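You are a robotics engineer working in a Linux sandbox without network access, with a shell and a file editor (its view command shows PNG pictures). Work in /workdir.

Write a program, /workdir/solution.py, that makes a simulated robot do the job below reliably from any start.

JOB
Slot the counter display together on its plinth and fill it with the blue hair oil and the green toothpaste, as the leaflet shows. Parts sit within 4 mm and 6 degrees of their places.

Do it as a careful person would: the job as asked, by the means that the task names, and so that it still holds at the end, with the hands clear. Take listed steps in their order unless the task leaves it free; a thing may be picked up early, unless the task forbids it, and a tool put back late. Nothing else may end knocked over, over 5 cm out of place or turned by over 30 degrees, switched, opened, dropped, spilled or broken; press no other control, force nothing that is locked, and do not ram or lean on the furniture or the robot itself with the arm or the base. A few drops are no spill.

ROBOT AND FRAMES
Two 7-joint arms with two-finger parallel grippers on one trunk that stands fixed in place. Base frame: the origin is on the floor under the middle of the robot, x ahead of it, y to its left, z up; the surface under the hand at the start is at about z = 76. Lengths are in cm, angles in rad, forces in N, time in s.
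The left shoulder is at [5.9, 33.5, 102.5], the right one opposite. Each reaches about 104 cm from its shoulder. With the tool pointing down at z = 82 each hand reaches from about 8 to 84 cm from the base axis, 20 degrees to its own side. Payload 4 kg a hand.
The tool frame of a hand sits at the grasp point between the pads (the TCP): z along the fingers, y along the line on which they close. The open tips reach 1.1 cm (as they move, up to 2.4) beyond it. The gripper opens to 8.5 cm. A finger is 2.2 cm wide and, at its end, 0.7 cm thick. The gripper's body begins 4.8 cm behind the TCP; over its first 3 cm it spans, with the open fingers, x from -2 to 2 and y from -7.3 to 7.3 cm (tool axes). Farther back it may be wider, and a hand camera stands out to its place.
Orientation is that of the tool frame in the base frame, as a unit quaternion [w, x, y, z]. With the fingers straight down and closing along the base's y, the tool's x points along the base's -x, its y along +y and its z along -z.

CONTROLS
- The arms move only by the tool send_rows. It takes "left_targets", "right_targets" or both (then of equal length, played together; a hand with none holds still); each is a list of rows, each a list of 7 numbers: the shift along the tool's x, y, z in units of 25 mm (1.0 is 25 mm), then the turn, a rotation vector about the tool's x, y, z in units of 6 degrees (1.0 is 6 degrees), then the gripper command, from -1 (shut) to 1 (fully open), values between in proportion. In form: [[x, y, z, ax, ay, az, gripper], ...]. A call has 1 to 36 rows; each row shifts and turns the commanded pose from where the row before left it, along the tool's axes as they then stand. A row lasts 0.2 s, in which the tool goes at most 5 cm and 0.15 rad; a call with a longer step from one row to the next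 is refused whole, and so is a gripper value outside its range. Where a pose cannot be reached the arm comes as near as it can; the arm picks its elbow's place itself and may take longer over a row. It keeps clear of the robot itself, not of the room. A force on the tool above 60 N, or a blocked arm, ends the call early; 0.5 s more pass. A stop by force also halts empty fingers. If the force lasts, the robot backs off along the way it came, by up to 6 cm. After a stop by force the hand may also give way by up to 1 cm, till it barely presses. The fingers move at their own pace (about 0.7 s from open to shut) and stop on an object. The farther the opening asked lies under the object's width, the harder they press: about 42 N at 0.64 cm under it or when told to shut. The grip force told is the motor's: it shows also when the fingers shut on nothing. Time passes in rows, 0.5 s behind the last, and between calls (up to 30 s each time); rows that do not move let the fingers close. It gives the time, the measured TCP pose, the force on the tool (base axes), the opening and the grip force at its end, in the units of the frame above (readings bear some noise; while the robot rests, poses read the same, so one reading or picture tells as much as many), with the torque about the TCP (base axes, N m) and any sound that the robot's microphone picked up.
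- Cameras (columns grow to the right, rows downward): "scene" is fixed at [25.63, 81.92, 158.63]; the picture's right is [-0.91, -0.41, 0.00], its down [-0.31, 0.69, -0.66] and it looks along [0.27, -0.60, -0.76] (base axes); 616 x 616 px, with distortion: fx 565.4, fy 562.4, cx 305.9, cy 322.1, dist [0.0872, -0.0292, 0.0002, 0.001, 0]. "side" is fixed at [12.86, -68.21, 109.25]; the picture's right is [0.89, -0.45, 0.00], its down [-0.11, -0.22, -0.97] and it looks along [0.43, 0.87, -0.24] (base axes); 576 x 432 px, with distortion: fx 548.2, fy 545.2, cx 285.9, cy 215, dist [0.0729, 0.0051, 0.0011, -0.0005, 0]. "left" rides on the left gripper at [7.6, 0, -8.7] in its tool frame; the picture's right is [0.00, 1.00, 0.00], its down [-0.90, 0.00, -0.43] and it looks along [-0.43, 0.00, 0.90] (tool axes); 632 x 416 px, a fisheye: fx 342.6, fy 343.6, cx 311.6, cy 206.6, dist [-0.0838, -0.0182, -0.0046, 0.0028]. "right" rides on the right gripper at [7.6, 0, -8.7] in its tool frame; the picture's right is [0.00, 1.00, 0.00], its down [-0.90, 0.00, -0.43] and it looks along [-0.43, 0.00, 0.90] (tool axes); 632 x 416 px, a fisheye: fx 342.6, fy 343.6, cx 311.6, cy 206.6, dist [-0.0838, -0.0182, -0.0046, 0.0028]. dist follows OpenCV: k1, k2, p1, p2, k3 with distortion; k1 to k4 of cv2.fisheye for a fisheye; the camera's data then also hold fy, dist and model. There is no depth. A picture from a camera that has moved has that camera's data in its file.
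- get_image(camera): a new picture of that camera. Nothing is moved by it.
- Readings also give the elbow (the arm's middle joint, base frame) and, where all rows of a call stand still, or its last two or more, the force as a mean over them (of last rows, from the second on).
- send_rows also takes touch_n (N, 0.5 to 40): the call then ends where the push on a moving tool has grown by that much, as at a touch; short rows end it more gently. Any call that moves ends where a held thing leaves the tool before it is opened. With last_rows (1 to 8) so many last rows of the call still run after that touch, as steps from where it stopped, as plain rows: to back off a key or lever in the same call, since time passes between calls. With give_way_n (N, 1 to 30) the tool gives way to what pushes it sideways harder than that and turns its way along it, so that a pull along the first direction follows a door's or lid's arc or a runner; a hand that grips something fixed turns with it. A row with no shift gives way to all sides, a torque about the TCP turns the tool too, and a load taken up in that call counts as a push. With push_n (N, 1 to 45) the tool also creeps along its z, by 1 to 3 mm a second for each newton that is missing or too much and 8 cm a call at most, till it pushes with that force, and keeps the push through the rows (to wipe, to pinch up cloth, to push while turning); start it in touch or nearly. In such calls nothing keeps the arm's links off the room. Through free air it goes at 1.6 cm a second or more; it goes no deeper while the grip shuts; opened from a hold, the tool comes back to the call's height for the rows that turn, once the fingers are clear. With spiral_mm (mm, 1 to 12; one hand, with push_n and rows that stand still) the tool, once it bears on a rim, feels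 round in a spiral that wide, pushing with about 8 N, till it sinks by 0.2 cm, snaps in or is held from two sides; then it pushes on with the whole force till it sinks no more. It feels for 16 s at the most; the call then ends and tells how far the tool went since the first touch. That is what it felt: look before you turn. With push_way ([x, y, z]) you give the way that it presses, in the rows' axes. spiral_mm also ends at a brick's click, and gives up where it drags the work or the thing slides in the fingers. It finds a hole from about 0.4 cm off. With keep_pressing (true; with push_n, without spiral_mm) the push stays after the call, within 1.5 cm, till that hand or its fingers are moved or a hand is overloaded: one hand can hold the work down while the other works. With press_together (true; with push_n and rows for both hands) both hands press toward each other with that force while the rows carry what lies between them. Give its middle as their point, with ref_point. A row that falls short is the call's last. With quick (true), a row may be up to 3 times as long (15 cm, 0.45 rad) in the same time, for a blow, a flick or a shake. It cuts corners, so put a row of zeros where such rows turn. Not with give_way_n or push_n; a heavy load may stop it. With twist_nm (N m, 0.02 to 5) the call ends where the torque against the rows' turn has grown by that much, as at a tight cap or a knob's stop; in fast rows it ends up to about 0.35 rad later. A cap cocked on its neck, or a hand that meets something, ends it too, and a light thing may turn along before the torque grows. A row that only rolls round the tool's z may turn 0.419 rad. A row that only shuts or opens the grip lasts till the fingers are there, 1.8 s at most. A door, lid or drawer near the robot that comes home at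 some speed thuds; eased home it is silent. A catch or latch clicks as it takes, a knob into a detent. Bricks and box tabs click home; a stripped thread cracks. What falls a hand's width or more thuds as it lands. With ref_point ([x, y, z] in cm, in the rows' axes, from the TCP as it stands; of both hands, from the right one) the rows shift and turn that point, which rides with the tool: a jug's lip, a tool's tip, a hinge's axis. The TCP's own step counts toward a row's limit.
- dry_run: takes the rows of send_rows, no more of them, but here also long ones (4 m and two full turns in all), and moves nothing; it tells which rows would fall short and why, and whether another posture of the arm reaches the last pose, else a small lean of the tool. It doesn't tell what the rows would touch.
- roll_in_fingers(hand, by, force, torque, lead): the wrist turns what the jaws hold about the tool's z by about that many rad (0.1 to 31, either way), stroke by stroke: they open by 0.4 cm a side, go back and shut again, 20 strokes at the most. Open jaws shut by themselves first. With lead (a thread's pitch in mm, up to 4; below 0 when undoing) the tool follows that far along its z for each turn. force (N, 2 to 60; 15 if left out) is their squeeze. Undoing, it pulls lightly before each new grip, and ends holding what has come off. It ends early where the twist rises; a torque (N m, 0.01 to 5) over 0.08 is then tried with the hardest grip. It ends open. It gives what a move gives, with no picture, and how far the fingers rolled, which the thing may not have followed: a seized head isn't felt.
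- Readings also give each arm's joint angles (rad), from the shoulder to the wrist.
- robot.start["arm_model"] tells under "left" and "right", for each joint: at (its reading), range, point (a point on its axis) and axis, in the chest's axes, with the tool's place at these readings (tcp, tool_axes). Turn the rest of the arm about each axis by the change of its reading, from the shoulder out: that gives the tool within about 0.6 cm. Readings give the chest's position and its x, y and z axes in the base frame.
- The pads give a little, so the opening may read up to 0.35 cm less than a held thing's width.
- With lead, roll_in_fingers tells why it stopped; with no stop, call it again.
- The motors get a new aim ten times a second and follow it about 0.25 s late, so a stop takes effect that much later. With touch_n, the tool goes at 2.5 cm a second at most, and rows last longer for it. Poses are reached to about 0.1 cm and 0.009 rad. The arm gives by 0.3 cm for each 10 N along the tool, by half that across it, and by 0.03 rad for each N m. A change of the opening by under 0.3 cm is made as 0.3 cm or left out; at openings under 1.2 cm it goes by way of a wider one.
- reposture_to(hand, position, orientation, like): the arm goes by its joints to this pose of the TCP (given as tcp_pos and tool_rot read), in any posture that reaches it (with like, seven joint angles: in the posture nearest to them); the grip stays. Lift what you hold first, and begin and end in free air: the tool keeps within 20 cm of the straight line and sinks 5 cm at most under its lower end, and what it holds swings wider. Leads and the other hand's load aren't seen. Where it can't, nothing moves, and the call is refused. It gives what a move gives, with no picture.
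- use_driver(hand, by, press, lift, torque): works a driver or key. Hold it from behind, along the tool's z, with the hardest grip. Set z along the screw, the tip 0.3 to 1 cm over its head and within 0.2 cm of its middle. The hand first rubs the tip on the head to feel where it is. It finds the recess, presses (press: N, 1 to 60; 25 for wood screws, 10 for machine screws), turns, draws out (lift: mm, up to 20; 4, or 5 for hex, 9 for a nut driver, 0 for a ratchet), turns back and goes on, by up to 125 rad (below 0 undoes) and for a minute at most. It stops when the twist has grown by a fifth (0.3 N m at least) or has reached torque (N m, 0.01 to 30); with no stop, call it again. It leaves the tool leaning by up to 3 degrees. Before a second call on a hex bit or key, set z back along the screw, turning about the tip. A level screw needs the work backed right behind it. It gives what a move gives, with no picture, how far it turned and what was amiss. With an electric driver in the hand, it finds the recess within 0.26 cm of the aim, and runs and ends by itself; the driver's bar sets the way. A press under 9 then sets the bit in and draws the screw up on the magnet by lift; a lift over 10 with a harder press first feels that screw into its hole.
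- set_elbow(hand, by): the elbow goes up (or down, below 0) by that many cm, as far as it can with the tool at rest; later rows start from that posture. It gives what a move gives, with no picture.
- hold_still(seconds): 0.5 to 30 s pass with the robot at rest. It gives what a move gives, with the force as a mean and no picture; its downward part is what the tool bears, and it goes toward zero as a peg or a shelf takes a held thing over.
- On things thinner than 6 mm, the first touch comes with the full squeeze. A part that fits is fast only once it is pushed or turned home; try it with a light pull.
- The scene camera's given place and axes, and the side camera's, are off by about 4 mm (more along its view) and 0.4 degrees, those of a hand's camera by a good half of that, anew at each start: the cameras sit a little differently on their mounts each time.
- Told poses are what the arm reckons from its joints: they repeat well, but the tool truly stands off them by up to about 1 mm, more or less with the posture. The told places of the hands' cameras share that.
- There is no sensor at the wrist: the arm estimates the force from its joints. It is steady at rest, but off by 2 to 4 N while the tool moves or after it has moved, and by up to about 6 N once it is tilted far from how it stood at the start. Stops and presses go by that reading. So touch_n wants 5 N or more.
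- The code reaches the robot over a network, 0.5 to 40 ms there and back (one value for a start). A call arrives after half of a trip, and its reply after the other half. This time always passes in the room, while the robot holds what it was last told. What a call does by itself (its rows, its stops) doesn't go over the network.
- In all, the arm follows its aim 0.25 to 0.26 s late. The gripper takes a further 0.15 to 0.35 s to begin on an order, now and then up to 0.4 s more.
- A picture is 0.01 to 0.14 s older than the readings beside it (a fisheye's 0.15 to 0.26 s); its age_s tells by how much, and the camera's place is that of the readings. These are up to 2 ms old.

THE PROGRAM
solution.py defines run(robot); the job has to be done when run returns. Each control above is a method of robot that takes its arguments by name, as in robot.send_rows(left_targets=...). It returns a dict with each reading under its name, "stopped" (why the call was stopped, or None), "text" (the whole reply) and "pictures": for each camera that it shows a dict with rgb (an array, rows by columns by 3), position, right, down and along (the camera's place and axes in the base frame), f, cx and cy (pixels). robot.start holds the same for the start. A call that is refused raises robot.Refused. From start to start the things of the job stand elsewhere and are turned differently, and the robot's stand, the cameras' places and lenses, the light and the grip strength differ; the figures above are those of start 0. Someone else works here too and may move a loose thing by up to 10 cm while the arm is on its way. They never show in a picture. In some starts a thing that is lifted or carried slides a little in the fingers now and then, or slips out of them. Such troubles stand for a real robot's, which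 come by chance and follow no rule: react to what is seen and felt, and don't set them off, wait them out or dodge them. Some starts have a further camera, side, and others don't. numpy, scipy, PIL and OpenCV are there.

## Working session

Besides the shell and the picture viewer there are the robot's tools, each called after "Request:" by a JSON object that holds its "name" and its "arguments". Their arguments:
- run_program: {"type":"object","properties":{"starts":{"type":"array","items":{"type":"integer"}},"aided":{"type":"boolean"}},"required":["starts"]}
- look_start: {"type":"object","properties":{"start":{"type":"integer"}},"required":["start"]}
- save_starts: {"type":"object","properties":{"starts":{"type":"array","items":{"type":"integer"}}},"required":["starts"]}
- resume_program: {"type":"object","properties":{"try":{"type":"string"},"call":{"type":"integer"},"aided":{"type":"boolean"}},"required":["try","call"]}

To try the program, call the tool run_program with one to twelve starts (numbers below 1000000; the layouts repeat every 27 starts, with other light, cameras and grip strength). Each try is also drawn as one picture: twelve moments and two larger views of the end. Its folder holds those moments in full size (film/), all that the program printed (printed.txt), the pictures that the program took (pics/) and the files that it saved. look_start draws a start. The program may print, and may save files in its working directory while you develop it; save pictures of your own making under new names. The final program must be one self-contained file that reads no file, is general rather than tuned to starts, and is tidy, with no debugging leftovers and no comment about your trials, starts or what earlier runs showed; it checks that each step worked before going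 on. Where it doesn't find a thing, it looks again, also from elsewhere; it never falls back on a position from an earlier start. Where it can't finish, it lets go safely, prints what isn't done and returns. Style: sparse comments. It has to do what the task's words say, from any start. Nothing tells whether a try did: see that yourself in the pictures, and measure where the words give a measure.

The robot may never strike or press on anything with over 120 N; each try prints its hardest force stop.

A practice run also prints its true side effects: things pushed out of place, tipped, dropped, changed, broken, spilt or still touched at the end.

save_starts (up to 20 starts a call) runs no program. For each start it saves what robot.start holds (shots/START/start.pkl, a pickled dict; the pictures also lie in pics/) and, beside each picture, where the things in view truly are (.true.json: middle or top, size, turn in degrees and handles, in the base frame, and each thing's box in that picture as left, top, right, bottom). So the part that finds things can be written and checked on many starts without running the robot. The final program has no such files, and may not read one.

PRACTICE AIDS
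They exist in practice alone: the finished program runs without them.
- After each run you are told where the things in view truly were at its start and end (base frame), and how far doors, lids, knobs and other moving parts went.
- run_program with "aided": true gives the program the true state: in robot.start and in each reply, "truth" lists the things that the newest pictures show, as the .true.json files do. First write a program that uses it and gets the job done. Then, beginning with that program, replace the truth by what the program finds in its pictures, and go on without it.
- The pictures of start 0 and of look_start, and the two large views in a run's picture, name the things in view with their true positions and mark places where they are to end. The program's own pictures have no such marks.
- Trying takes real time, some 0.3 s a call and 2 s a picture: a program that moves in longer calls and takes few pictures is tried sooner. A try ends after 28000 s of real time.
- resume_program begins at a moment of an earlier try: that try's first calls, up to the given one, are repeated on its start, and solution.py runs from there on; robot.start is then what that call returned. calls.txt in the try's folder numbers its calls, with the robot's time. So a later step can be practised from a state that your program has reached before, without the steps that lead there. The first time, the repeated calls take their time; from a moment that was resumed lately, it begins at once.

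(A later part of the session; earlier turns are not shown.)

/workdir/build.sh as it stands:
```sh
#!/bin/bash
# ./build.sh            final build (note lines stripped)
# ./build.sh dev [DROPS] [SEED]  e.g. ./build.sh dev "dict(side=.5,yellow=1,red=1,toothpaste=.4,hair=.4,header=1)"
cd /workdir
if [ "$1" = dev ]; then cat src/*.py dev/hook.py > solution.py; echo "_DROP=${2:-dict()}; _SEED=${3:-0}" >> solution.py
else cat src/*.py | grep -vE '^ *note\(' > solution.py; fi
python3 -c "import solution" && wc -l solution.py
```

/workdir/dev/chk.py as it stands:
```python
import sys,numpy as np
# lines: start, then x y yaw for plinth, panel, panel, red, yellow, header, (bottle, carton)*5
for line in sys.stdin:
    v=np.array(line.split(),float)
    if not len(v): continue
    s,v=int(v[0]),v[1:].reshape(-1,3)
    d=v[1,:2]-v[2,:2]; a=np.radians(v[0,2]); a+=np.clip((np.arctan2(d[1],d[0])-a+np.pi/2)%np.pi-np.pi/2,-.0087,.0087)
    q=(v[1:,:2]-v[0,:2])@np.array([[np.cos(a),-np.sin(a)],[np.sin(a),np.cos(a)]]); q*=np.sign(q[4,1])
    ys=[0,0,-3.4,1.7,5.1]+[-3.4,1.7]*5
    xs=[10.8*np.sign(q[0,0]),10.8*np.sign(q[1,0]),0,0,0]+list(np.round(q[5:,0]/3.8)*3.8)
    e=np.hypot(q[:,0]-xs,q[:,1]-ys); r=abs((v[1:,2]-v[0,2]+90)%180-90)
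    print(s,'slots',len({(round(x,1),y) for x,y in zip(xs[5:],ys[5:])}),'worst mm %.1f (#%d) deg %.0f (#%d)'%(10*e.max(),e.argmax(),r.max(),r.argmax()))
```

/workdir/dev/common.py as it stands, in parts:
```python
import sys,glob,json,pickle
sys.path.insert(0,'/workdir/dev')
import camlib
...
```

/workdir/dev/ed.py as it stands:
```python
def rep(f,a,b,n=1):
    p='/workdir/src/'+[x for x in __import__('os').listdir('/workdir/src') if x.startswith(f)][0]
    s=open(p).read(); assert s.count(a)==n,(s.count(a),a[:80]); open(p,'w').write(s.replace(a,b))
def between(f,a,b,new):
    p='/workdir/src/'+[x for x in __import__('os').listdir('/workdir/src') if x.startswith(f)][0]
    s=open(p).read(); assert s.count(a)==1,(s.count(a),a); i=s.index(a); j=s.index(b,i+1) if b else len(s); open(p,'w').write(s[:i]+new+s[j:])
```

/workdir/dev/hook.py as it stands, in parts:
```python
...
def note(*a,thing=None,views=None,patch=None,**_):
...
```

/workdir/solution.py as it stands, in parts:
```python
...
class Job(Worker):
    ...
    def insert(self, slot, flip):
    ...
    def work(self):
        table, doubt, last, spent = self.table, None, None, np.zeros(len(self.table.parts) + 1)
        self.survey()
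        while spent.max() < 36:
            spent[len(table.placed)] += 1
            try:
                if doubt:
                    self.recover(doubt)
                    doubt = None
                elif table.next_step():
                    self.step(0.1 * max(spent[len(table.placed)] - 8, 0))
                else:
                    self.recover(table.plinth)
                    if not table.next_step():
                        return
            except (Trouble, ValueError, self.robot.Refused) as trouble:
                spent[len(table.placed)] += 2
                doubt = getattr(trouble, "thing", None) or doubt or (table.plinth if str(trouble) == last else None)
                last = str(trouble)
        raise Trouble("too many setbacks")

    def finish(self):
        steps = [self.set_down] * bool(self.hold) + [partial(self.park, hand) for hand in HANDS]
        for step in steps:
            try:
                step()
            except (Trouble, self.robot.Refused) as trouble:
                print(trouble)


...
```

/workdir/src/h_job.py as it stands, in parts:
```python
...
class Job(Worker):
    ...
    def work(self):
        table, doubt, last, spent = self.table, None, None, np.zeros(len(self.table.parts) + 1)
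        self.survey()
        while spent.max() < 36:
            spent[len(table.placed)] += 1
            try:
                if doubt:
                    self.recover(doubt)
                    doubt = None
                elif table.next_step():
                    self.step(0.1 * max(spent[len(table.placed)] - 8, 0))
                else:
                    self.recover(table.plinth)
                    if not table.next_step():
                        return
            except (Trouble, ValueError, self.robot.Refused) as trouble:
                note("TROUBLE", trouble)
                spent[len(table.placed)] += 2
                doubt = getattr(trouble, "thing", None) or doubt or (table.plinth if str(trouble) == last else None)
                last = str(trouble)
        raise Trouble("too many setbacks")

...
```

View /tmp/o.png

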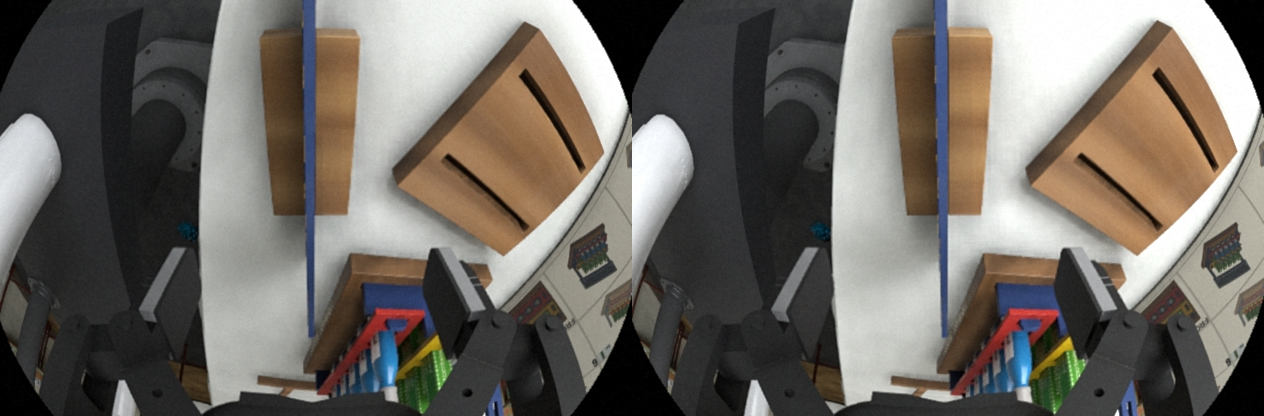

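```bash
cd /workdir && cat > /tmp/e.py <<'E'
import sys; sys.path.insert(0,'/workdir/dev')
from ed import *
rep('h','''                note("TROUBLE", trouble)
''','''                note("TROUBLE", trouble)
                print(f"Setback: {trouble}.")
''')
rep('h','''            except (Trouble, self.robot.Refused) as trouble:
                print(trouble)''','''            except (Trouble, ValueError, self.robot.Refused) as trouble:
                print(f"While clearing the hands: {trouble}.")''')
E
python3 /tmp/e.py; ./build.sh; python3 dev/lint.py | tail -2; rm -rf /tmp/src_v9; cp -r src /tmp/src_v9; cp solution.py dev/final_v9.py; tail -62 solution.py; echo "v9:" >> dev/final_results.txt
```

```text
1993 solution.py
unused []
unused local search {'score'}
    def recover(self, thing):
        table = self.table
        if self.hold:
            self.set_down()
        for hand in HANDS:
            self.park(hand)
        views = self.views(*self.fixed)
        for part in table.parts:
            if part is thing or table.loose(part):
                self.locate(part, views)
        self.review(views)

    def step(self, vary):
        for hand in filter(self.arms.twisted, HANDS):
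            self.park(hand)
        if not self.hold:
            self.passes = 0
            return self.fetch(self.table.next_step(), vary)
        self.passes += 1
        if self.passes > 7:
            raise Trouble(f"could not bring the {self.hold.thing.name} to its place", self.hold.thing)
        self.deliver()

    def work(self):
        table, doubt, last, spent = self.table, None, None, np.zeros(len(self.table.parts) + 1)
        self.survey()
        while spent.max() < 36:
            spent[len(table.placed)] += 1
            try:
                if doubt:
                    self.recover(doubt)
                    doubt = None
                elif table.next_step():
                    self.step(0.1 * max(spent[len(table.placed)] - 8, 0))
                else:
                    self.recover(table.plinth)
                    if not table.next_step():
                        return
            except (Trouble, ValueError, self.robot.Refused) as trouble:
                print(f"Setback: {trouble}.")
                spent[len(table.placed)] += 2
                doubt = getattr(trouble, "thing", None) or doubt or (table.plinth if str(trouble) == last else None)
                last = str(trouble)
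        raise Trouble("too many setbacks")

    def finish(self):
        steps = [self.set_down] * bool(self.hold) + [partial(self.park, hand) for hand in HANDS]
        for step in steps:
            try:
                step()
            except (Trouble, ValueError, self.robot.Refused) as trouble:
                print(f"While clearing the hands: {trouble}.")


def run(robot):
    job = Job(robot)
    try:
        job.work()
    except Exception as trouble:
        missing = [thing.name for thing in job.table.parts if thing not in job.table.placed]
        print(f"Stopped: {trouble}. Not in place: {', '.join(missing) or 'nothing'}.")
    job.finish()
```

Request:
{"name": "run_program", "arguments": {"starts": [306,307,308,309,310,311], "aided": false}}

```text
start 306: the program ran to its end; ended at 1013 s after 726 calls; force stops 0; side effects: none; picture: runs/036_start306/film.png
truly, at the start (base frame, cm): display plinth middle [57.2, 20.8, 77.1], turned -80.0 degrees; blue side panel middle [60.4, 51.0, 84.8], turned -74.0 degrees; blue side panel middle [62.5, 43.3, 84.8], turned -74.0 degrees; red shelf middle [51.0, -8.7, 77.8], turned -94.0 degrees; yellow shelf middle [58.6, -9.2, 77.8], turned -94.0 degrees; header card middle [45.6, 49.5, 80.2], turned -80.0 degrees; blue hair oil bottle middle [66.7, -0.6, 81.8], turned -85.0 degrees; green toothpaste carton middle [72.7, -0.1, 82.1], turned -85.0 degrees; blue hair oil bottle middle [67.2, -5.4, 81.8], turned -85.0 degrees; green toothpaste carton middle [73.1, -4.9, 82.1], turned -85.0 degrees; blue hair oil bottle middle [67.6, -10.2, 81.8], turned -85.0 degrees; green toothpaste carton middle [73.6, -9.6, 82.1], turned -85.0 degrees; blue hair oil bottle middle [68.1, -15.0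, 81.8], turned -85.0 degrees; green toothpaste carton middle [74.0, -14.4, 82.1], turned -85.0 degrees; blue hair oil bottle middle [68.5, -19.8, 81.8], turned -85.0 degrees; green toothpaste carton middle [74.5, -19.2, 82.1], turned -85.0 degrees
truly, at the end (base frame, cm): display plinth middle [57.2, 20.8, 77.1], turned -80.0 degrees; blue side panel middle [55.3, 31.4, 84.8], turned -80.0 degrees; blue side panel middle [59.0, 10.1, 84.8], turned -80.0 degrees; red shelf middle [53.8, 20.2, 81.4], turned -80.0 degrees; yellow shelf middle [58.8, 21.0, 83.4], turned -80.0 degrees; header card middle [62.2, 21.6, 92.8], turned -80.0 degrees; blue hair oil bottle middle [52.5, 27.6, 83.4], turned -80.0 degrees; green toothpaste carton middle [57.4, 28.4, 83.7], turned -80.0 degrees; blue hair oil bottle middle [53.2, 23.8, 83.4], turned -80.0 degrees; green toothpaste carton middle [58.1, 24.8, 83.7], turned -80.0 degrees; blue hair oil bottle middle [53.9, 20.1, 83.4], turned -80.0 degrees; green toothpaste carton middle [58.8, 21.0, 83.7], turned -80.0 degrees; blue hair oil bottle middle [54.6, 16.4, 83.4], turned -80.0 degrees; green toothpaste carton middle [59.4, 17.2, 83.7], turned -80.0 degrees; blue hair oil bottle middle [55.2, 12.7, 83.4], turned -79.0 degrees; green toothpaste carton middle [60.1, 13.5, 83.7], turned -80.0 degrees

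start 307: the program ran to its end; ended at 1018 s after 725 calls; force stops 0; side effects: none; picture: runs/036_start307/film.png
truly, at the start (base frame, cm): display plinth middle [59.1, 14.3, 77.1], turned -70.0 degrees; blue side panel middle [60.6, 50.5, 84.8], turned -58.0 degrees; blue side panel middle [64.8, 43.7, 84.8], turned -58.0 degrees; red shelf middle [50.6, -19.1, 77.8], turned -88.0 degrees; yellow shelf middle [58.1, -18.8, 77.8], turned -88.0 degrees; header card middle [45.9, 47.1, 80.2], turned -85.0 degrees; blue hair oil bottle middle [66.7, -6.4, 81.8], turned -90.0 degrees; green toothpaste carton middle [72.7, -6.5, 82.1], turned -90.0 degrees; blue hair oil bottle middle [66.7, -11.2, 81.8], turned -90.0 degrees; green toothpaste carton middle [72.7, -11.3, 82.1], turned -90.0 degrees; blue hair oil bottle middle [66.7, -16.0, 81.8], turned -90.0 degrees; green toothpaste carton middle [72.7, -16.1, 82.1], turned -90.0 degrees; blue hair oil bottle middle [66.6, -20.8, 81.8], turned -90.0 degrees; green toothpaste carton middle [72.6, -20.9, 82.1], turned -90.0 degrees; blue hair oil bottle middle [66.6, -25.6, 81.8], turned -90.0 degrees; green toothpaste carton middle [72.6, -25.7, 82.1], turned -90.0 degrees
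truly, at the end (base frame, cm): display plinth middle [59.1, 14.3, 77.1], turned -70.0 degrees; blue side panel middle [55.4, 24.4, 84.8], turned -70.0 degrees; blue side panel middle [62.7, 4.1, 84.8], turned -70.0 degrees; red shelf middle [55.9, 13.1, 81.4], turned -70.0 degrees; yellow shelf middle [60.6, 14.8, 83.4], turned -70.0 degrees; header card middle [63.9, 15.9, 92.8], turned -70.0 degrees; blue hair oil bottle middle [53.4, 20.3, 83.4], turned -70.0 degrees; green toothpaste carton middle [58.1, 21.9, 83.7], turned -70.0 degrees; blue hair oil bottle middle [54.6, 16.7, 83.4], turned -70.0 degrees; green toothpaste carton middle [59.4, 18.4, 83.7], turned -70.0 degrees; blue hair oil bottle middle [55.9, 13.1, 83.4], turned -70.0 degrees; green toothpaste carton middle [60.6, 14.8, 83.7], turned -70.0 degrees; blue hair oil bottle middle [57.2, 9.6, 83.4], turned -70.0 degrees; green toothpaste carton middle [61.9, 11.2, 83.7], turned -70.0 degrees; blue hair oil bottle middle [58.5, 6.0, 83.4], turned -70.0 degrees; green toothpaste carton middle [63.1, 7.7, 83.7], turned -70.0 degrees

start 308: the program ran to its end; ended at 1066 s after 755 calls; force stops 0; side effects: none; picture: runs/036_start308/film.png
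truly, at the start (base frame, cm): display plinth middle [59.8, 10.0, 77.1], turned -109.0 degrees; blue side panel middle [62.8, 45.4, 84.8], turned -65.0 degrees; blue side panel middle [66.1, 38.1, 84.8], turned -65.0 degrees; red shelf middle [51.3, -20.1, 77.8], turned -79.0 degrees; yellow shelf middle [58.7, -18.7, 77.8], turned -79.0 degrees; header card middle [46.9, 41.3, 80.2], turned -91.0 degrees; blue hair oil bottle middle [70.8, -10.3, 81.8], turned -97.0 degrees; green toothpaste carton middle [76.8, -11.1, 82.1], turned -97.0 degrees; blue hair oil bottle middle [70.2, -15.1, 81.8], turned -97.0 degrees; green toothpaste carton middle [76.2, -15.9, 82.1], turned -97.0 degrees; blue hair oil bottle middle [69.6, -19.9, 81.8], turned -97.0 degrees; green toothpaste carton middle [75.6, -20.6, 82.1], turned -97.0 degrees; blue hair oil bottle middle [69.0, -24.6, 81.8], turned -97.0 degrees; green toothpaste carton middle [75.0, -25.4, 82.1], turned -97.0 degrees; blue hair oil bottle middle [68.4, -29.4, 81.8], turned -97.0 degrees; green toothpaste carton middle [74.4, -30.1, 82.1], turned -97.0 degrees
truly, at the end (base frame, cm): display plinth middle [59.8, 10.0, 77.1], turned -108.0 degrees; blue side panel middle [63.2, 20.3, 84.8], turned -108.0 degrees; blue side panel middle [56.4, -0.2, 84.8], turned -108.0 degrees; red shelf middle [56.6, 11.1, 81.4], turned -108.0 degrees; yellow shelf middle [61.5, 9.5, 83.4], turned -108.0 degrees; header card middle [64.6, 8.4, 92.8], turned -108.0 degrees; blue hair oil bottle middle [59.0, 18.3, 83.4], turned -108.0 degrees; green toothpaste carton middle [63.8, 16.7, 83.7], turned -108.0 degrees; blue hair oil bottle middle [57.8, 14.7, 83.4], turned -108.0 degrees; green toothpaste carton middle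 [62.7, 13.1, 83.7], turned -108.0 degrees; blue hair oil bottle middle [56.7, 11.1, 83.4], turned -108.0 degrees; green toothpaste carton middle [61.6, 9.5, 83.7], turned -108.0 degrees; blue hair oil bottle middle [55.4, 7.5, 83.4], turned -108.0 degrees; green toothpaste carton middle [60.4, 6.0, 83.7], turned -109.0 degrees; blue hair oil bottle middle [54.2, 4.0, 83.4], turned -108.0 degrees; green toothpaste carton middle [59.1, 2.3, 83.7], turned -108.0 degrees

start 309: the program ran to its end; ended at 981 s after 722 calls; force stops 0; side effects: none; picture: runs/036_start309/film.png
truly, at the start (base frame, cm): display plinth middle [54.9, 23.9, 77.1], turned -86.0 degrees; blue side panel middle [52.9, 50.7, 84.8], turned -87.0 degrees; blue side panel middle [53.3, 42.7, 84.8], turned -87.0 degrees; red shelf middle [41.0, -6.7, 77.8], turned -90.0 degrees; yellow shelf middle [48.6, -6.6, 77.8], turned -90.0 degrees; header card middle [36.7, 54.4, 80.2], turned -87.0 degrees; blue hair oil bottle middle [56.8, 2.5, 81.8], turned -92.0 degrees; green toothpaste carton middle [62.8, 2.4, 82.1], turned -92.0 degrees; blue hair oil bottle middle [56.7, -2.3, 81.8], turned -92.0 degrees; green toothpaste carton middle [62.7, -2.4, 82.1], turned -92.0 degrees; blue hair oil bottle middle [56.6, -7.1, 81.8], turned -92.0 degrees; green toothpaste carton middle [62.6, -7.2, 82.1], turned -92.0 degrees; blue hair oil bottle middle [56.5, -11.9, 81.8], turned -92.0 degrees; green toothpaste carton middle [62.5, -12.0, 82.1], turned -92.0 degrees; blue hair oil bottle middle [56.3, -16.7, 81.8], turned -92.0 degrees; green toothpaste carton middle [62.3, -16.8, 82.1], turned -92.0 degrees
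truly, at the end (base frame, cm): display plinth middle [54.9, 23.8, 77.1], turned -86.0 degrees; blue side panel middle [54.2, 34.6, 84.8], turned -86.0 degrees; blue side panel middle [55.6, 13.0, 84.8], turned -86.0 degrees; red shelf middle [51.6, 23.6, 81.4], turned -86.0 degrees; yellow shelf middle [56.6, 23.9, 83.4], turned -86.0 degrees; header card middle [60.0, 24.1, 92.8], turned -86.0 degrees; blue hair oil bottle middle [51.1, 31.2, 83.4], turned -86.0 degrees; green toothpaste carton middle [56.1, 31.4, 83.7], turned -86.0 degrees; blue hair oil bottle middle [51.4, 27.3, 83.4], turned -86.0 degrees; green toothpaste carton middle [56.4, 27.6, 83.7], turned -86.0 degrees; blue hair oil bottle middle [51.6, 23.6, 83.4], turned -87.0 degrees; green toothpaste carton middle [56.6, 23.9, 83.7], turned -86.0 degrees; blue hair oil bottle middle [51.9, 19.8, 83.4], turned -87.0 degrees; green toothpaste carton middle [56.9, 20.1, 83.7], turned -86.0 degrees; blue hair oil bottle middle [52.1, 16.1, 83.4], turned -86.0 degrees; green toothpaste carton middle [57.2, 16.3, 83.7], turned -86.0 degrees

start 310: the program ran to its end; ended at 987 s after 742 calls; force stops 0; side effects: none; picture: runs/036_start310/film.png
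truly, at the start (base frame, cm): display plinth middle [49.8, 25.2, 77.1], turned -11.0 degrees; blue side panel middle [57.6, 61.1, 84.8], turned -97.0 degrees; blue side panel middle [56.6, 53.2, 84.8], turned -97.0 degrees; red shelf middle [46.6, -0.1, 77.8], turned -91.0 degrees; yellow shelf middle [54.2, -0.3, 77.8], turned -91.0 degrees; header card middle [43.5, 56.5, 80.2], turned -77.0 degrees; blue hair oil bottle middle [61.6, 4.9, 81.8], turned -91.0 degrees; green toothpaste carton middle [67.6, 4.8, 82.1], turned -91.0 degrees; blue hair oil bottle middle [61.6, 0.1, 81.8], turned -91.0 degrees; green toothpaste carton middle [67.6, 0.0, 82.1], turned -91.0 degrees; blue hair oil bottle middle [61.5, -4.7, 81.8], turned -91.0 degrees; green toothpaste carton middle [67.5, -4.8, 82.1], turned -91.0 degrees; blue hair oil bottle middle [61.5, -9.5, 81.8], turned -91.0 degrees; green toothpaste carton middle [67.5, -9.6, 82.1], turned -91.0 degrees; blue hair oil bottle middle [61.4, -14.3, 81.8], turned -91.0 degrees; green toothpaste carton middle [67.4, -14.4, 82.1], turned -91.0 degrees
truly, at the end (base frame, cm): display plinth middle [49.8, 25.2, 77.1], turned -11.0 degrees; blue side panel middle [60.4, 23.1, 84.8], turned -11.0 degrees; blue side panel middle [39.2, 27.2, 84.8], turned -11.0 degrees; red shelf middle [49.1, 21.8, 81.4], turned -11.0 degrees; yellow shelf middle [50.1, 26.8, 83.4], turned 169.0 degrees; header card middle [50.7, 30.1, 92.8], turned 169.0 degrees; blue hair oil bottle middle [56.6, 20.4, 83.4], turned -11.0 degrees; green toothpaste carton middle [57.6, 25.4, 83.7], turned -11.0 degrees; blue hair oil bottle middle [52.9, 21.1, 83.4], turned -11.0 degrees; green toothpaste carton middle [53.8, 26.0, 83.7],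 turned 169.0 degrees; blue hair oil bottle middle [49.1, 21.9, 83.4], turned -11.0 degrees; green toothpaste carton middle [50.1, 26.9, 83.7], turned 169.0 degrees; blue hair oil bottle middle [45.4, 22.7, 83.4], turned -11.0 degrees; green toothpaste carton middle [46.4, 27.6, 83.7], turned 169.0 degrees; blue hair oil bottle middle [41.5, 23.3, 83.4], turned -11.0 degrees; green toothpaste carton middle [42.7, 28.3, 83.7], turned -12.0 degrees
truly, parts that move: spray bottle trigger turns from 0 (shut) to 20 (open) degrees: -0 at the start, -0 to -0 on the way, -0 at the end

start 311: the program ran to its end; ended at 1098 s after 746 calls; force stops 0; side effects: none; picture: runs/036_start311/film.png
truly, at the start (base frame, cm): display plinth middle [45.4, 21.5, 77.1], turned 28.0 degrees; blue side panel middle [51.6, 56.3, 84.8], turned -73.0 degrees; blue side panel middle [53.9, 48.7, 84.8], turned -73.0 degrees; red shelf middle [42.5, -7.0, 77.8], turned -83.0 degrees; yellow shelf middle [50.1, -6.1, 77.8], turned -83.0 degrees; header card middle [38.2, 52.1, 80.2], turned -76.0 degrees; blue hair oil bottle middle [60.2, 2.5, 81.8], turned -89.0 degrees; green toothpaste carton middle [66.2, 2.6, 82.1], turned -89.0 degrees; blue hair oil bottle middle [60.3, -2.3, 81.8], turned -89.0 degrees; green toothpaste carton middle [66.3, -2.2, 82.1], turned -89.0 degrees; blue hair oil bottle middle [60.4, -7.1, 81.8], turned -89.0 degrees; green toothpaste carton middle [66.4, -7.0, 82.1], turned -89.0 degrees; blue hair oil bottle middle [60.5, -11.9, 81.8], turned -89.0 degrees; green toothpaste carton middle [66.5, -11.8, 82.1], turned -89.0 degrees; blue hair oil bottle middle [60.7, -16.7, 81.8], turned -89.0 degrees; green toothpaste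 carton middle [66.7, -16.6, 82.1], turned -89.0 degrees
truly, at the end (base frame, cm): display plinth middle [45.4, 21.5, 77.1], turned 28.0 degrees; blue side panel middle [54.9, 26.6, 84.8], turned -152.0 degrees; blue side panel middle [35.9, 16.5, 84.8], turned -152.0 degrees; red shelf middle [43.8, 24.5, 81.4], turned -152.0 degrees; yellow shelf middle [46.1, 20.1, 83.4], turned 28.0 degrees; header card middle [47.8, 17.1, 92.8], turned -152.0 degrees; blue hair oil bottle middle [50.5, 28.0, 83.4], turned -153.0 degrees; green toothpaste carton middle [52.8, 23.6, 83.7], turned -152.0 degrees; blue hair oil bottle middle [47.1, 26.2, 83.4], turned -153.0 degrees; green toothpaste carton middle [49.5, 21.8, 83.7], turned -152.0 degrees; blue hair oil bottle middle [43.8, 24.4, 83.4], turned 28.0 degrees; green toothpaste carton middle [46.1, 20.1, 83.7], turned -152.0 degrees; blue hair oil bottle middle [40.5, 22.8, 83.4], turned 28.0 degrees; green toothpaste carton middle [42.7, 18.3, 83.7], turned 28.0 degrees; blue hair oil bottle middle [37.1, 20.9, 83.4], turned 28.0 degrees; green toothpaste carton middle [39.5, 16.5, 83.7], turned 28.0 degrees
```

```bash
cd /workdir && python3 dev/chk.py <<'E' | tee -a dev/final_results.txt
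306 57.2 20.8 -80 55.3 31.4 -80 59.0 10.1 -80 53.8 20.2 -80 58.8 21.0 -80 62.2 21.6 -80 52.5 27.6 -80 57.4 28.4 -80 53.2 23.8 -80 58.1 24.8 -80 53.9 20.1 -80 58.8 21.0 -80 54.6 16.4 -80 59.4 17.2 -80 55.2 12.7 -79 60.1 13.5 -80
307 59.1 14.3 -70 55.4 24.4 -70 62.7 4.1 -70 55.9 13.1 -70 60.6 14.8 -70 63.9 15.9 -70 53.4 20.3 -70 58.1 21.9 -70 54.6 16.7 -70 59.4 18.4 -70 55.9 13.1 -70 60.6 14.8 -70 57.2 9.6 -70 61.9 11.2 -70 58.5 6.0 -70 63.1 7.7 -70
308 59.8 10.0 -108 63.2 20.3 -108 56.4 -0.2 -108 56.6 11.1 -108 61.5 9.5 -108 64.6 8.4 -108 59.0 18.3 -108 63.8 16.7 -108 57.8 14.7 -108 62.7 13.1 -108 56.7 11.1 -108 61.6 9.5 -108 55.4 7.5 -108 60.4 6.0 -109 54.2 4.0 -108 59.1 2.3 -108
309 54.9 23.8 -86 54.2 34.6 -86 55.6 13.0 -86 51.6 23.6 -86 56.6 23.9 -86 60.0 24.1 -86 51.1 31.2 -86 56.1 31.4 -86 51.4 27.3 -86 56.4 27.6 -86 51.6 23.6 -87 56.6 23.9 -86 51.9 19.8 -87 56.9 20.1 -86 52.1 16.1 -86 57.2 16.3 -86
310 49.8 25.2 -11 60.4 23.1 -11 39.2 27.2 -11 49.1 21.8 -11 50.1 26.8 169 50.7 30.1 169 56.6 20.4 -11 57.6 25.4 -11 52.9 21.1 -11 53.8 26.0 169 49.1 21.9 -11 50.1 26.9 169 45.4 22.7 -11 46.4 27.6 169 41.5 23.3 -11 42.7 28.3 -12
311 45.4 21.5 28 54.9 26.6 -152 35.9 16.5 -152 43.8 24.5 -152 46.1 20.1 28 47.8 17.1 -152 50.5 28.0 -153 52.8 23.6 -152 47.1 26.2 -153 49.5 21.8 -152 43.8 24.4 28 46.1 20.1 -152 40.5 22.8 28 42.7 18.3 28 37.1 20.9 28 39.5 16.5 28
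E
cat runs/036*/printed.txt
cat > dev/ends.py <<'E'
import sys,glob,cv2,numpy as np
ims=[]
for d in sorted(glob.glob(f'/workdir/runs/{sys.argv[1]}_*')):
    f=sorted(glob.glob(d+'/pics/*.png'),key=lambda p:int(p.split('/')[-1].split('_')[0]))[-1]
    im=cv2.imread(f)[0:330,116:516].copy(); cv2.putText(im,d.split('start')[1],(5,20),0,.7,(0,0,255),2); ims.append(im)
while len(ims)%3: ims.append(0*ims[0])
cv2.imwrite('/tmp/o.png',np.vstack([np.hstack(ims[i:i+3]) for i in range(0,len(ims),3)]))
E
python3 dev/ends.py 036
```

```text
306 slots 10 worst mm 2.5 (#6) deg 1 (#13)
307 slots 10 worst mm 1.7 (#14) deg 0 (#0)
308 slots 10 worst mm 2.3 (#12) deg 1 (#12)
309 slots 10 worst mm 1.6 (#7) deg 1 (#9)
310 slots 10 worst mm 1.9 (#13) deg 1 (#14)
311 slots 10 worst mm 1.7 (#12) deg 1 (#5)
```

View /tmp/o.png

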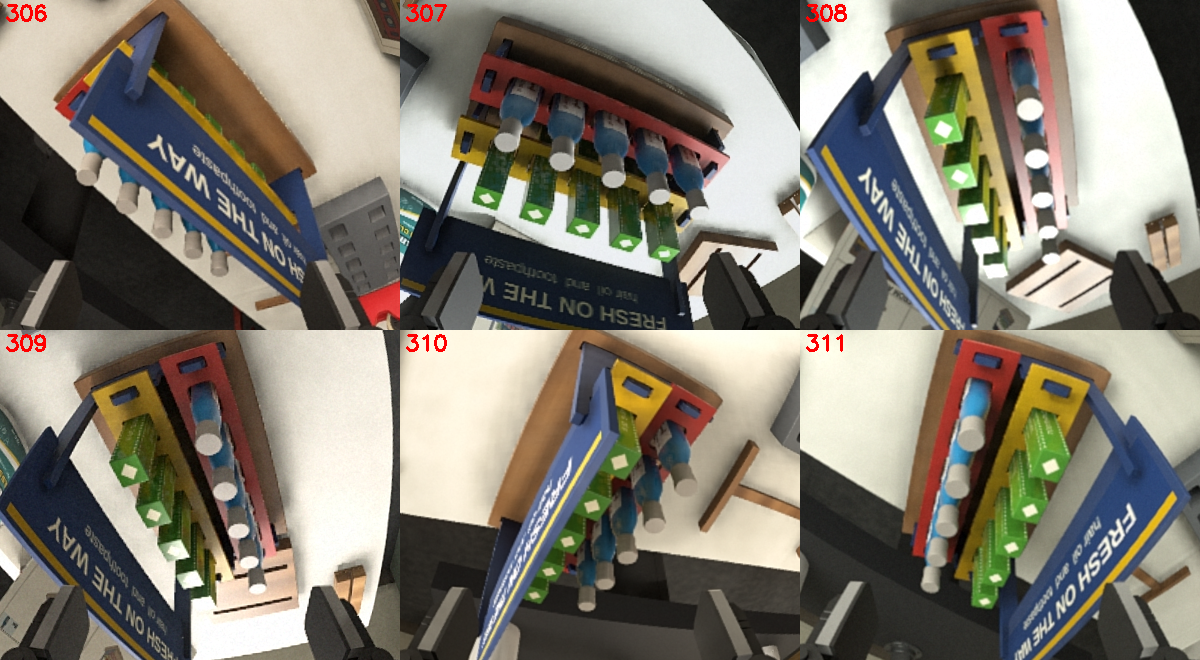

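Request:
{"name": "run_program", "arguments": {"starts": [312,313,314,315,316,317], "aided": false}}

```text
start 312: the program ran to its end; ended at 992 s after 719 calls; force stops 0; side effects: none; picture: runs/037_start312/film.png
truly, at the start (base frame, cm): display plinth middle [58.3, 20.4, 77.1], turned -79.0 degrees; blue side panel middle [57.4, 53.9, 84.8], turned -67.0 degrees; blue side panel middle [60.6, 46.5, 84.8], turned -67.0 degrees; red shelf middle [47.4, -9.6, 77.8], turned -83.0 degrees; yellow shelf middle [54.9, -8.6, 77.8], turned -83.0 degrees; header card middle [41.8, 45.4, 80.2], turned -95.0 degrees; blue hair oil bottle middle [63.8, 1.2, 81.8], turned -88.0 degrees; green toothpaste carton middle [69.8, 1.5, 82.1], turned -88.0 degrees; blue hair oil bottle middle [64.0, -3.6, 81.8], turned -88.0 degrees; green toothpaste carton middle [70.0, -3.3, 82.1], turned -88.0 degrees; blue hair oil bottle middle [64.2, -8.3, 81.8], turned -88.0 degrees; green toothpaste carton middle [70.2, -8.1, 82.1], turned -88.0 degrees; blue hair oil bottle middle [64.4, -13.1, 81.8], turned -88.0 degrees; green toothpaste carton middle [70.4, -12.9, 82.1], turned -88.0 degrees; blue hair oil bottle middle [64.6, -17.9, 81.8], turned -88.0 degrees; green toothpaste carton middle [70.6, -17.7, 82.1], turned -88.0 degrees
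truly, at the end (base frame, cm): display plinth middle [58.4, 20.4, 77.1], turned -79.0 degrees; blue side panel middle [56.2, 31.0, 84.8], turned -79.0 degrees; blue side panel middle [60.5, 9.8, 84.8], turned -79.0 degrees; red shelf middle [55.0, 19.7, 81.4], turned -79.0 degrees; yellow shelf middle [60.0, 20.6, 83.4], turned -79.0 degrees; header card middle [63.3, 21.3, 92.8], turned -79.0 degrees; blue hair oil bottle middle [53.5, 27.1, 83.4], turned -78.0 degrees; green toothpaste carton middle [58.5, 28.1, 83.7], turned -78.0 degrees; blue hair oil bottle middle [54.3, 23.5, 83.4], turned -79.0 degrees; green toothpaste carton middle [59.3, 24.4, 83.7], turned -79.0 degrees; blue hair oil bottle middle [55.1, 19.7, 83.4], turned -79.0 degrees; green toothpaste carton middle [60.0, 20.7, 83.7], turned -79.0 degrees; blue hair oil bottle middle [55.8, 16.0, 83.4], turned -78.0 degrees; green toothpaste carton middle [60.9, 16.9, 83.7], turned -78.0 degrees; blue hair oil bottle middle [56.6, 12.3, 83.4], turned -79.0 degrees; green toothpaste carton middle [61.5, 13.2, 83.7], turned -78.0 degrees

start 313: the program ran to its end; ended at 1021 s after 726 calls; force stops 0; side effects: none; picture: runs/037_start313/film.png
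truly, at the start (base frame, cm): display plinth middle [45.9, 24.9, 77.1], turned 153.0 degrees; blue side panel middle [56.3, 51.9, 84.8], turned -98.0 degrees; blue side panel middle [55.2, 44.0, 84.8], turned -98.0 degrees; red shelf middle [40.9, -5.0, 77.8], turned -90.0 degrees; yellow shelf middle [48.5, -5.0, 77.8], turned -90.0 degrees; header card middle [39.7, 51.8, 80.2], turned -76.0 degrees; blue hair oil bottle middle [59.3, 2.4, 81.8], turned -72.0 degrees; green toothpaste carton middle [65.0, 4.3, 82.1], turned -72.0 degrees; blue hair oil bottle middle [60.8, -2.1, 81.8], turned -72.0 degrees; green toothpaste carton middle [66.5, -0.3, 82.1], turned -72.0 degrees; blue hair oil bottle middle [62.3, -6.7, 81.8], turned -72.0 degrees; green toothpaste carton middle [68.0, -4.8, 82.1], turned -72.0 degrees; blue hair oil bottle middle [63.8, -11.3, 81.8], turned -72.0 degrees; green toothpaste carton middle [69.5, -9.4, 82.1], turned -72.0 degrees; blue hair oil bottle middle [65.3, -15.8, 81.8], turned -72.0 degrees; green toothpaste carton middle [71.0, -13.9, 82.1], turned -72.0 degrees
truly, at the end (base frame, cm): display plinth middle [45.9, 24.9, 77.1], turned 153.0 degrees; blue side panel middle [55.5, 19.9, 84.8], turned -27.0 degrees; blue side panel middle [36.3, 29.8, 84.8], turned -27.0 degrees; red shelf middle [44.4, 21.9, 81.4], turned -27.0 degrees; yellow shelf middle [46.8, 26.4, 83.4], turned -27.0 degrees; header card middle [48.3, 29.4, 92.8], turned -27.0 degrees; blue hair oil bottle middle [51.1, 18.4, 83.4], turned -27.0 degrees; green toothpaste carton middle [53.5, 22.9, 83.7], turned -27.0 degrees; blue hair oil bottle middle [47.7, 20.3, 83.4], turned -27.0 degrees; green toothpaste carton middle [50.1, 24.7, 83.7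], turned 153.0 degrees; blue hair oil bottle middle [44.4, 21.9, 83.4], turned -27.0 degrees; green toothpaste carton middle [46.7, 26.3, 83.7], turned 153.0 degrees; blue hair oil bottle middle [41.0, 23.6, 83.4], turned -27.0 degrees; green toothpaste carton middle [43.3, 28.1, 83.7], turned 152.0 degrees; blue hair oil bottle middle [37.6, 25.4, 83.4], turned -27.0 degrees; green toothpaste carton middle [40.0, 29.8, 83.7], turned -27.0 degrees

start 314: the program ran to its end; ended at 1097 s after 782 calls; force stops 0; side effects: none; picture: runs/037_start314/film.png
truly, at the start (base frame, cm): display plinth middle [44.0, 23.3, 77.1], turned 93.0 degrees; blue side panel middle [51.3, 53.8, 84.8], turned -88.0 degrees; blue side panel middle [51.6, 45.8, 84.8], turned -88.0 degrees; red shelf middle [40.2, -4.8, 77.8], turned -81.0 degrees; yellow shelf middle [47.7, -3.6, 77.8], turned -81.0 degrees; header card middle [39.0, 51.7, 80.2], turned -93.0 degrees; blue hair oil bottle middle [58.2, 8.6, 81.8], turned -81.0 degrees; green toothpaste carton middle [64.2, 9.5, 82.1], turned -81.0 degrees; blue hair oil bottle middle [58.9, 3.8, 81.8], turned -81.0 degrees; green toothpaste carton middle [64.9, 4.7, 82.1], turned -81.0 degrees; blue hair oil bottle middle [59.7, -0.9, 81.8], turned -81.0 degrees; green toothpaste carton middle [65.6, 0.0, 82.1], turned -81.0 degrees; blue hair oil bottle middle [60.4, -5.7, 81.8], turned -81.0 degrees; green toothpaste carton middle [66.3, -4.8, 82.1], turned -81.0 degrees; blue hair oil bottle middle [61.1, -10.4, 81.8], turned -81.0 degrees; green toothpaste carton middle [67.0, -9.5, 82.1], turned -81.0 degrees
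truly, at the end (base frame, cm): display plinth middle [44.0, 23.2, 77.1], turned 93.0 degrees; blue side panel middle [43.3, 34.0, 84.8], turned -87.0 degrees; blue side panel middle [44.6, 12.5, 84.8], turned -87.0 degrees; red shelf middle [40.6, 23.0, 81.4], turned -87.0 degrees; yellow shelf middle [45.7, 23.4, 83.4], turned -87.0 degrees; header card middle [49.0, 23.5, 92.8], turned -86.0 degrees; blue hair oil bottle middle [40.1, 30.6, 83.4], turned -86.0 degrees; green toothpaste carton middle [45.2, 30.9, 83.7], turned -87.0 degrees; blue hair oil bottle middle [40.3, 26.8, 83.4], turned -87.0 degrees; green toothpaste carton middle [45.5, 27.2, 83.7], turned -87.0 degrees; blue hair oil bottle middle [40.6, 23.1, 83.4], turned -86.0 degrees; green toothpaste carton middle [45.7, 23.4, 83.7], turned -87.0 degrees; blue hair oil bottle middle [40.8, 19.1, 83.4], turned -86.0 degrees; green toothpaste carton middle [45.9, 19.5, 83.7], turned -87.0 degrees; blue hair oil bottle middle [41.0, 15.4, 83.4], turned -87.0 degrees; green toothpaste carton middle [46.1, 15.9, 83.7], turned -87.0 degrees

start 315: the program ran to its end; ended at 977 s after 728 calls; force stops 0; side effects: none; picture: runs/037_start315/film.png
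truly, at the start (base frame, cm): display plinth middle [45.4, 21.8, 77.1], turned -172.0 degrees; blue side panel middle [47.3, 49.3, 84.8], turned -77.0 degrees; blue side panel middle [49.1, 41.5, 84.8], turned -77.0 degrees; red shelf middle [36.0, -5.6, 77.8], turned -90.0 degrees; yellow shelf middle [43.6, -5.7, 77.8], turned -90.0 degrees; header card middle [34.7, 45.5, 80.2], turned -87.0 degrees; blue hair oil bottle middle [54.6, -1.6, 81.8], turned -95.0 degrees; green toothpaste carton middle [60.6, -2.1, 82.1], turned -95.0 degrees; blue hair oil bottle middle [54.2, -6.3, 81.8], turned -95.0 degrees; green toothpaste carton middle [60.2, -6.9, 82.1], turned -95.0 degrees; blue hair oil bottle middle [53.8, -11.1, 81.8], turned -95.0 degrees; green toothpaste carton middle [59.8, -11.6, 82.1], turned -95.0 degrees; blue hair oil bottle middle [53.4, -15.9, 81.8], turned -95.0 degrees; green toothpaste carton middle [59.3, -16.4, 82.1], turned -95.0 degrees; blue hair oil bottle middle [53.0, -20.7, 81.8], turned -95.0 degrees; green toothpaste carton middle [58.9, -21.2, 82.1], turned -95.0 degrees
truly, at the end (base frame, cm): display plinth middle [45.5, 21.8, 77.1], turned -172.0 degrees; blue side panel middle [56.2, 23.3, 84.8], turned 8.0 degrees; blue side panel middle [34.8, 20.3, 84.8], turned 8.0 degrees; red shelf middle [46.0, 18.4, 81.4], turned 8.0 degrees; yellow shelf middle [45.2, 23.4, 83.4], turned 8.0 degrees; header card middle [44.8, 26.8, 92.8], turned -172.0 degrees; blue hair oil bottle middle [53.5, 19.5, 83.4], turned 8.0 degrees; green toothpaste carton middle [52.7, 24.5, 83.7], turned 8.0 degrees; blue hair oil bottle middle [49.8, 18.9, 83.4], turned 8.0 degrees; green toothpaste carton middle [49.0, 24.0, 83.7], turned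 -172.0 degrees; blue hair oil bottle middle [46.1, 18.5, 83.4], turned 9.0 degrees; green toothpaste carton middle [45.2, 23.5, 83.7], turned 8.0 degrees; blue hair oil bottle middle [42.2, 17.8, 83.4], turned 8.0 degrees; green toothpaste carton middle [41.4, 22.9, 83.7], turned 8.0 degrees; blue hair oil bottle middle [38.4, 17.4, 83.4], turned 8.0 degrees; green toothpaste carton middle [37.7, 22.4, 83.7], turned 8.0 degrees

start 316: the program ran to its end; ended at 1022 s after 723 calls; force stops 0; side effects: none; picture: runs/037_start316/film.png
truly, at the start (base frame, cm): display plinth middle [59.6, 27.3, 77.1], turned -82.0 degrees; blue side panel middle [61.5, 56.5, 84.8], turned -94.0 degrees; blue side panel middle [60.9, 48.5, 84.8], turned -94.0 degrees; red shelf middle [45.8, -0.4, 77.8], turned -95.0 degrees; yellow shelf middle [53.4, -1.1, 77.8], turned -95.0 degrees; header card middle [46.2, 54.5, 80.2], turned -111.0 degrees; blue hair oil bottle middle [62.4, 6.8, 81.8], turned -87.0 degrees; green toothpaste carton middle [68.4, 7.1, 82.1], turned -87.0 degrees; blue hair oil bottle middle [62.6, 2.0, 81.8], turned -87.0 degrees; green toothpaste carton middle [68.6, 2.3, 82.1], turned -87.0 degrees; blue hair oil bottle middle [62.9, -2.8, 81.8], turned -87.0 degrees; green toothpaste carton middle [68.9, -2.5, 82.1], turned -87.0 degrees; blue hair oil bottle middle [63.1, -7.6, 81.8], turned -87.0 degrees; green toothpaste carton middle [69.1, -7.3, 82.1], turned -87.0 degrees; blue hair oil bottle middle [63.4, -12.4, 81.8], turned -87.0 degrees; green toothpaste carton middle [69.4, -12.1, 82.1], turned -87.0 degrees
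truly, at the end (base frame, cm): display plinth middle [59.5, 27.3, 77.1], turned -82.0 degrees; blue side panel middle [58.0, 38.0, 84.8], turned -82.0 degrees; blue side panel middle [61.1, 16.6, 84.8], turned -82.0 degrees; red shelf middle [56.2, 26.8, 81.4], turned -82.0 degrees; yellow shelf middle [61.2, 27.5, 83.4], turned -82.0 degrees; header card middle [64.6, 27.9, 92.8], turned -82.0 degrees; blue hair oil bottle middle [55.1, 34.3, 83.4], turned -81.0 degrees; green toothpaste carton middle [60.1, 35.0, 83.7], turned -81.0 degrees; blue hair oil bottle middle [55.7, 30.5, 83.4], turned -82.0 degrees; green toothpaste carton middle [60.7, 31.3, 83.7], turned -81.0 degrees; blue hair oil bottle middle [56.2, 26.8, 83.4], turned -82.0 degrees; green toothpaste carton middle [61.3, 27.6, 83.7], turned -81.0 degrees; blue hair oil bottle middle [56.8, 23.0, 83.4], turned -82.0 degrees; green toothpaste carton middle [61.8, 23.9, 83.7], turned -82.0 degrees; blue hair oil bottle middle [57.3, 19.2, 83.4], turned -82.0 degrees; green toothpaste carton middle [62.3, 20.0, 83.7], turned -80.0 degrees

start 317: the program ran to its end; ended at 1030 s after 777 calls; force stops 0; side effects: none; picture: runs/037_start317/film.png
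truly, at the start (base frame, cm): display plinth middle [46.8, 15.1, 77.1], turned -88.0 degrees; blue side panel middle [55.8, 43.8, 84.8], turned -61.0 degrees; blue side panel middle [59.6, 36.8, 84.8], turned -61.0 degrees; red shelf middle [46.4, -17.0, 77.8], turned -88.0 degrees; yellow shelf middle [54.0, -16.7, 77.8], turned -88.0 degrees; header card middle [41.4, 46.7, 80.2], turned -78.0 degrees; blue hair oil bottle middle [61.9, 1.2, 81.8], turned -85.0 degrees; green toothpaste carton middle [67.8, 1.7, 82.1], turned -85.0 degrees; blue hair oil bottle middle [62.3, -3.6, 81.8], turned -85.0 degrees; green toothpaste carton middle [68.3, -3.0, 82.1], turned -85.0 degrees; blue hair oil bottle middle [62.8, -8.4, 81.8], turned -85.0 degrees; green toothpaste carton middle [68.7, -7.8, 82.1], turned -85.0 degrees; blue hair oil bottle middle [63.2, -13.2, 81.8], turned -85.0 degrees; green toothpaste carton middle [69.2, -12.6, 82.1], turned -85.0 degrees; blue hair oil bottle middle [63.7, -17.9, 81.8], turned -85.0 degrees; green toothpaste carton middle [69.7, -17.4, 82.1], turned -85.0 degrees
truly, at the end (base frame, cm): display plinth middle [46.8, 15.1, 77.1], turned -88.0 degrees; blue side panel middle [46.4, 25.9, 84.8], turned -88.0 degrees; blue side panel middle [47.2, 4.3, 84.8], turned -88.0 degrees; red shelf middle [43.4, 15.0, 81.4], turned -88.0 degrees; yellow shelf middle [48.5, 15.2, 83.4], turned -88.0 degrees; header card middle [51.9, 15.2, 92.8], turned -88.0 degrees; blue hair oil bottle middle [43.2, 22.5, 83.4], turned -88.0 degrees; green toothpaste carton middle [48.2, 22.7, 83.7], turned 92.0 degrees; blue hair oil bottle middle [43.3, 18.7, 83.4], turned -88.0 degrees; green toothpaste carton middle [48.4, 18.9, 83.7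], turned -88.0 degrees; blue hair oil bottle middle [43.4, 14.9, 83.4], turned -88.0 degrees; green toothpaste carton middle [48.5, 15.1, 83.7], turned -88.0 degrees; blue hair oil bottle middle [43.5, 11.1, 83.4], turned -88.0 degrees; green toothpaste carton middle [48.7, 11.3, 83.7], turned -88.0 degrees; blue hair oil bottle middle [43.8, 7.4, 83.4], turned -88.0 degrees; green toothpaste carton middle [48.9, 7.5, 83.7], turned -89.0 degrees
```

```bash
cd /workdir && python3 dev/chk.py <<'E' | tee -a dev/final_results.txt
312 58.4 20.4 -79 56.2 31.0 -79 60.5 9.8 -79 55.0 19.7 -79 60.0 20.6 -79 63.3 21.3 -79 53.5 27.1 -78 58.5 28.1 -78 54.3 23.5 -79 59.3 24.4 -79 55.1 19.7 -79 60.0 20.7 -79 55.8 16.0 -78 60.9 16.9 -78 56.6 12.3 -79 61.5 13.2 -78
313 45.9 24.9 153 55.5 19.9 -27 36.3 29.8 -27 44.4 21.9 -27 46.8 26.4 -27 48.3 29.4 -27 51.1 18.4 -27 53.5 22.9 -27 47.7 20.3 -27 50.1 24.7 153 44.4 21.9 -27 46.7 26.3 153 41.0 23.6 -27 43.3 28.1 152 37.6 25.4 -27 40.0 29.8 -27
314 44.0 23.2 93 43.3 34.0 -87 44.6 12.5 -87 40.6 23.0 -87 45.7 23.4 -87 49.0 23.5 -86 40.1 30.6 -86 45.2 30.9 -87 40.3 26.8 -87 45.5 27.2 -87 40.6 23.1 -86 45.7 23.4 -87 40.8 19.1 -86 45.9 19.5 -87 41.0 15.4 -87 46.1 15.9 -87
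315 45.5 21.8 -172 56.2 23.3 8 34.8 20.3 8 46.0 18.4 8 45.2 23.4 8 44.8 26.8 -172 53.5 19.5 8 52.7 24.5 8 49.8 18.9 8 49.0 24.0 -172 46.1 18.5 9 45.2 23.5 8 42.2 17.8 8 41.4 22.9 8 38.4 17.4 8 37.7 22.4 8
316 59.5 27.3 -82 58.0 38.0 -82 61.1 16.6 -82 56.2 26.8 -82 61.2 27.5 -82 64.6 27.9 -82 55.1 34.3 -81 60.1 35.0 -81 55.7 30.5 -82 60.7 31.3 -81 56.2 26.8 -82 61.3 27.6 -81 56.8 23.0 -82 61.8 23.9 -82 57.3 19.2 -82 62.3 20.0 -80
317 46.8 15.1 -88 46.4 25.9 -88 47.2 4.3 -88 43.4 15.0 -88 48.5 15.2 -88 51.9 15.2 -88 43.2 22.5 -88 48.2 22.7 92 43.3 18.7 -88 48.4 18.9 -88 43.4 14.9 -88 48.5 15.1 -88 43.5 11.1 -88 48.7 11.3 -88 43.8 7.4 -88 48.9 7.5 -89
E
cat runs/037*/printed.txt; python3 dev/ends.py 037
```

```text
312 slots 10 worst mm 1.5 (#3) deg 1 (#5)
313 slots 10 worst mm 1.6 (#7) deg 1 (#12)
314 slots 10 worst mm 1.9 (#14) deg 1 (#4)
315 slots 10 worst mm 1.4 (#9) deg 1 (#9)
316 slots 10 worst mm 1.4 (#4) deg 2 (#14)
317 slots 10 worst mm 1.4 (#14) deg 1 (#14)
```

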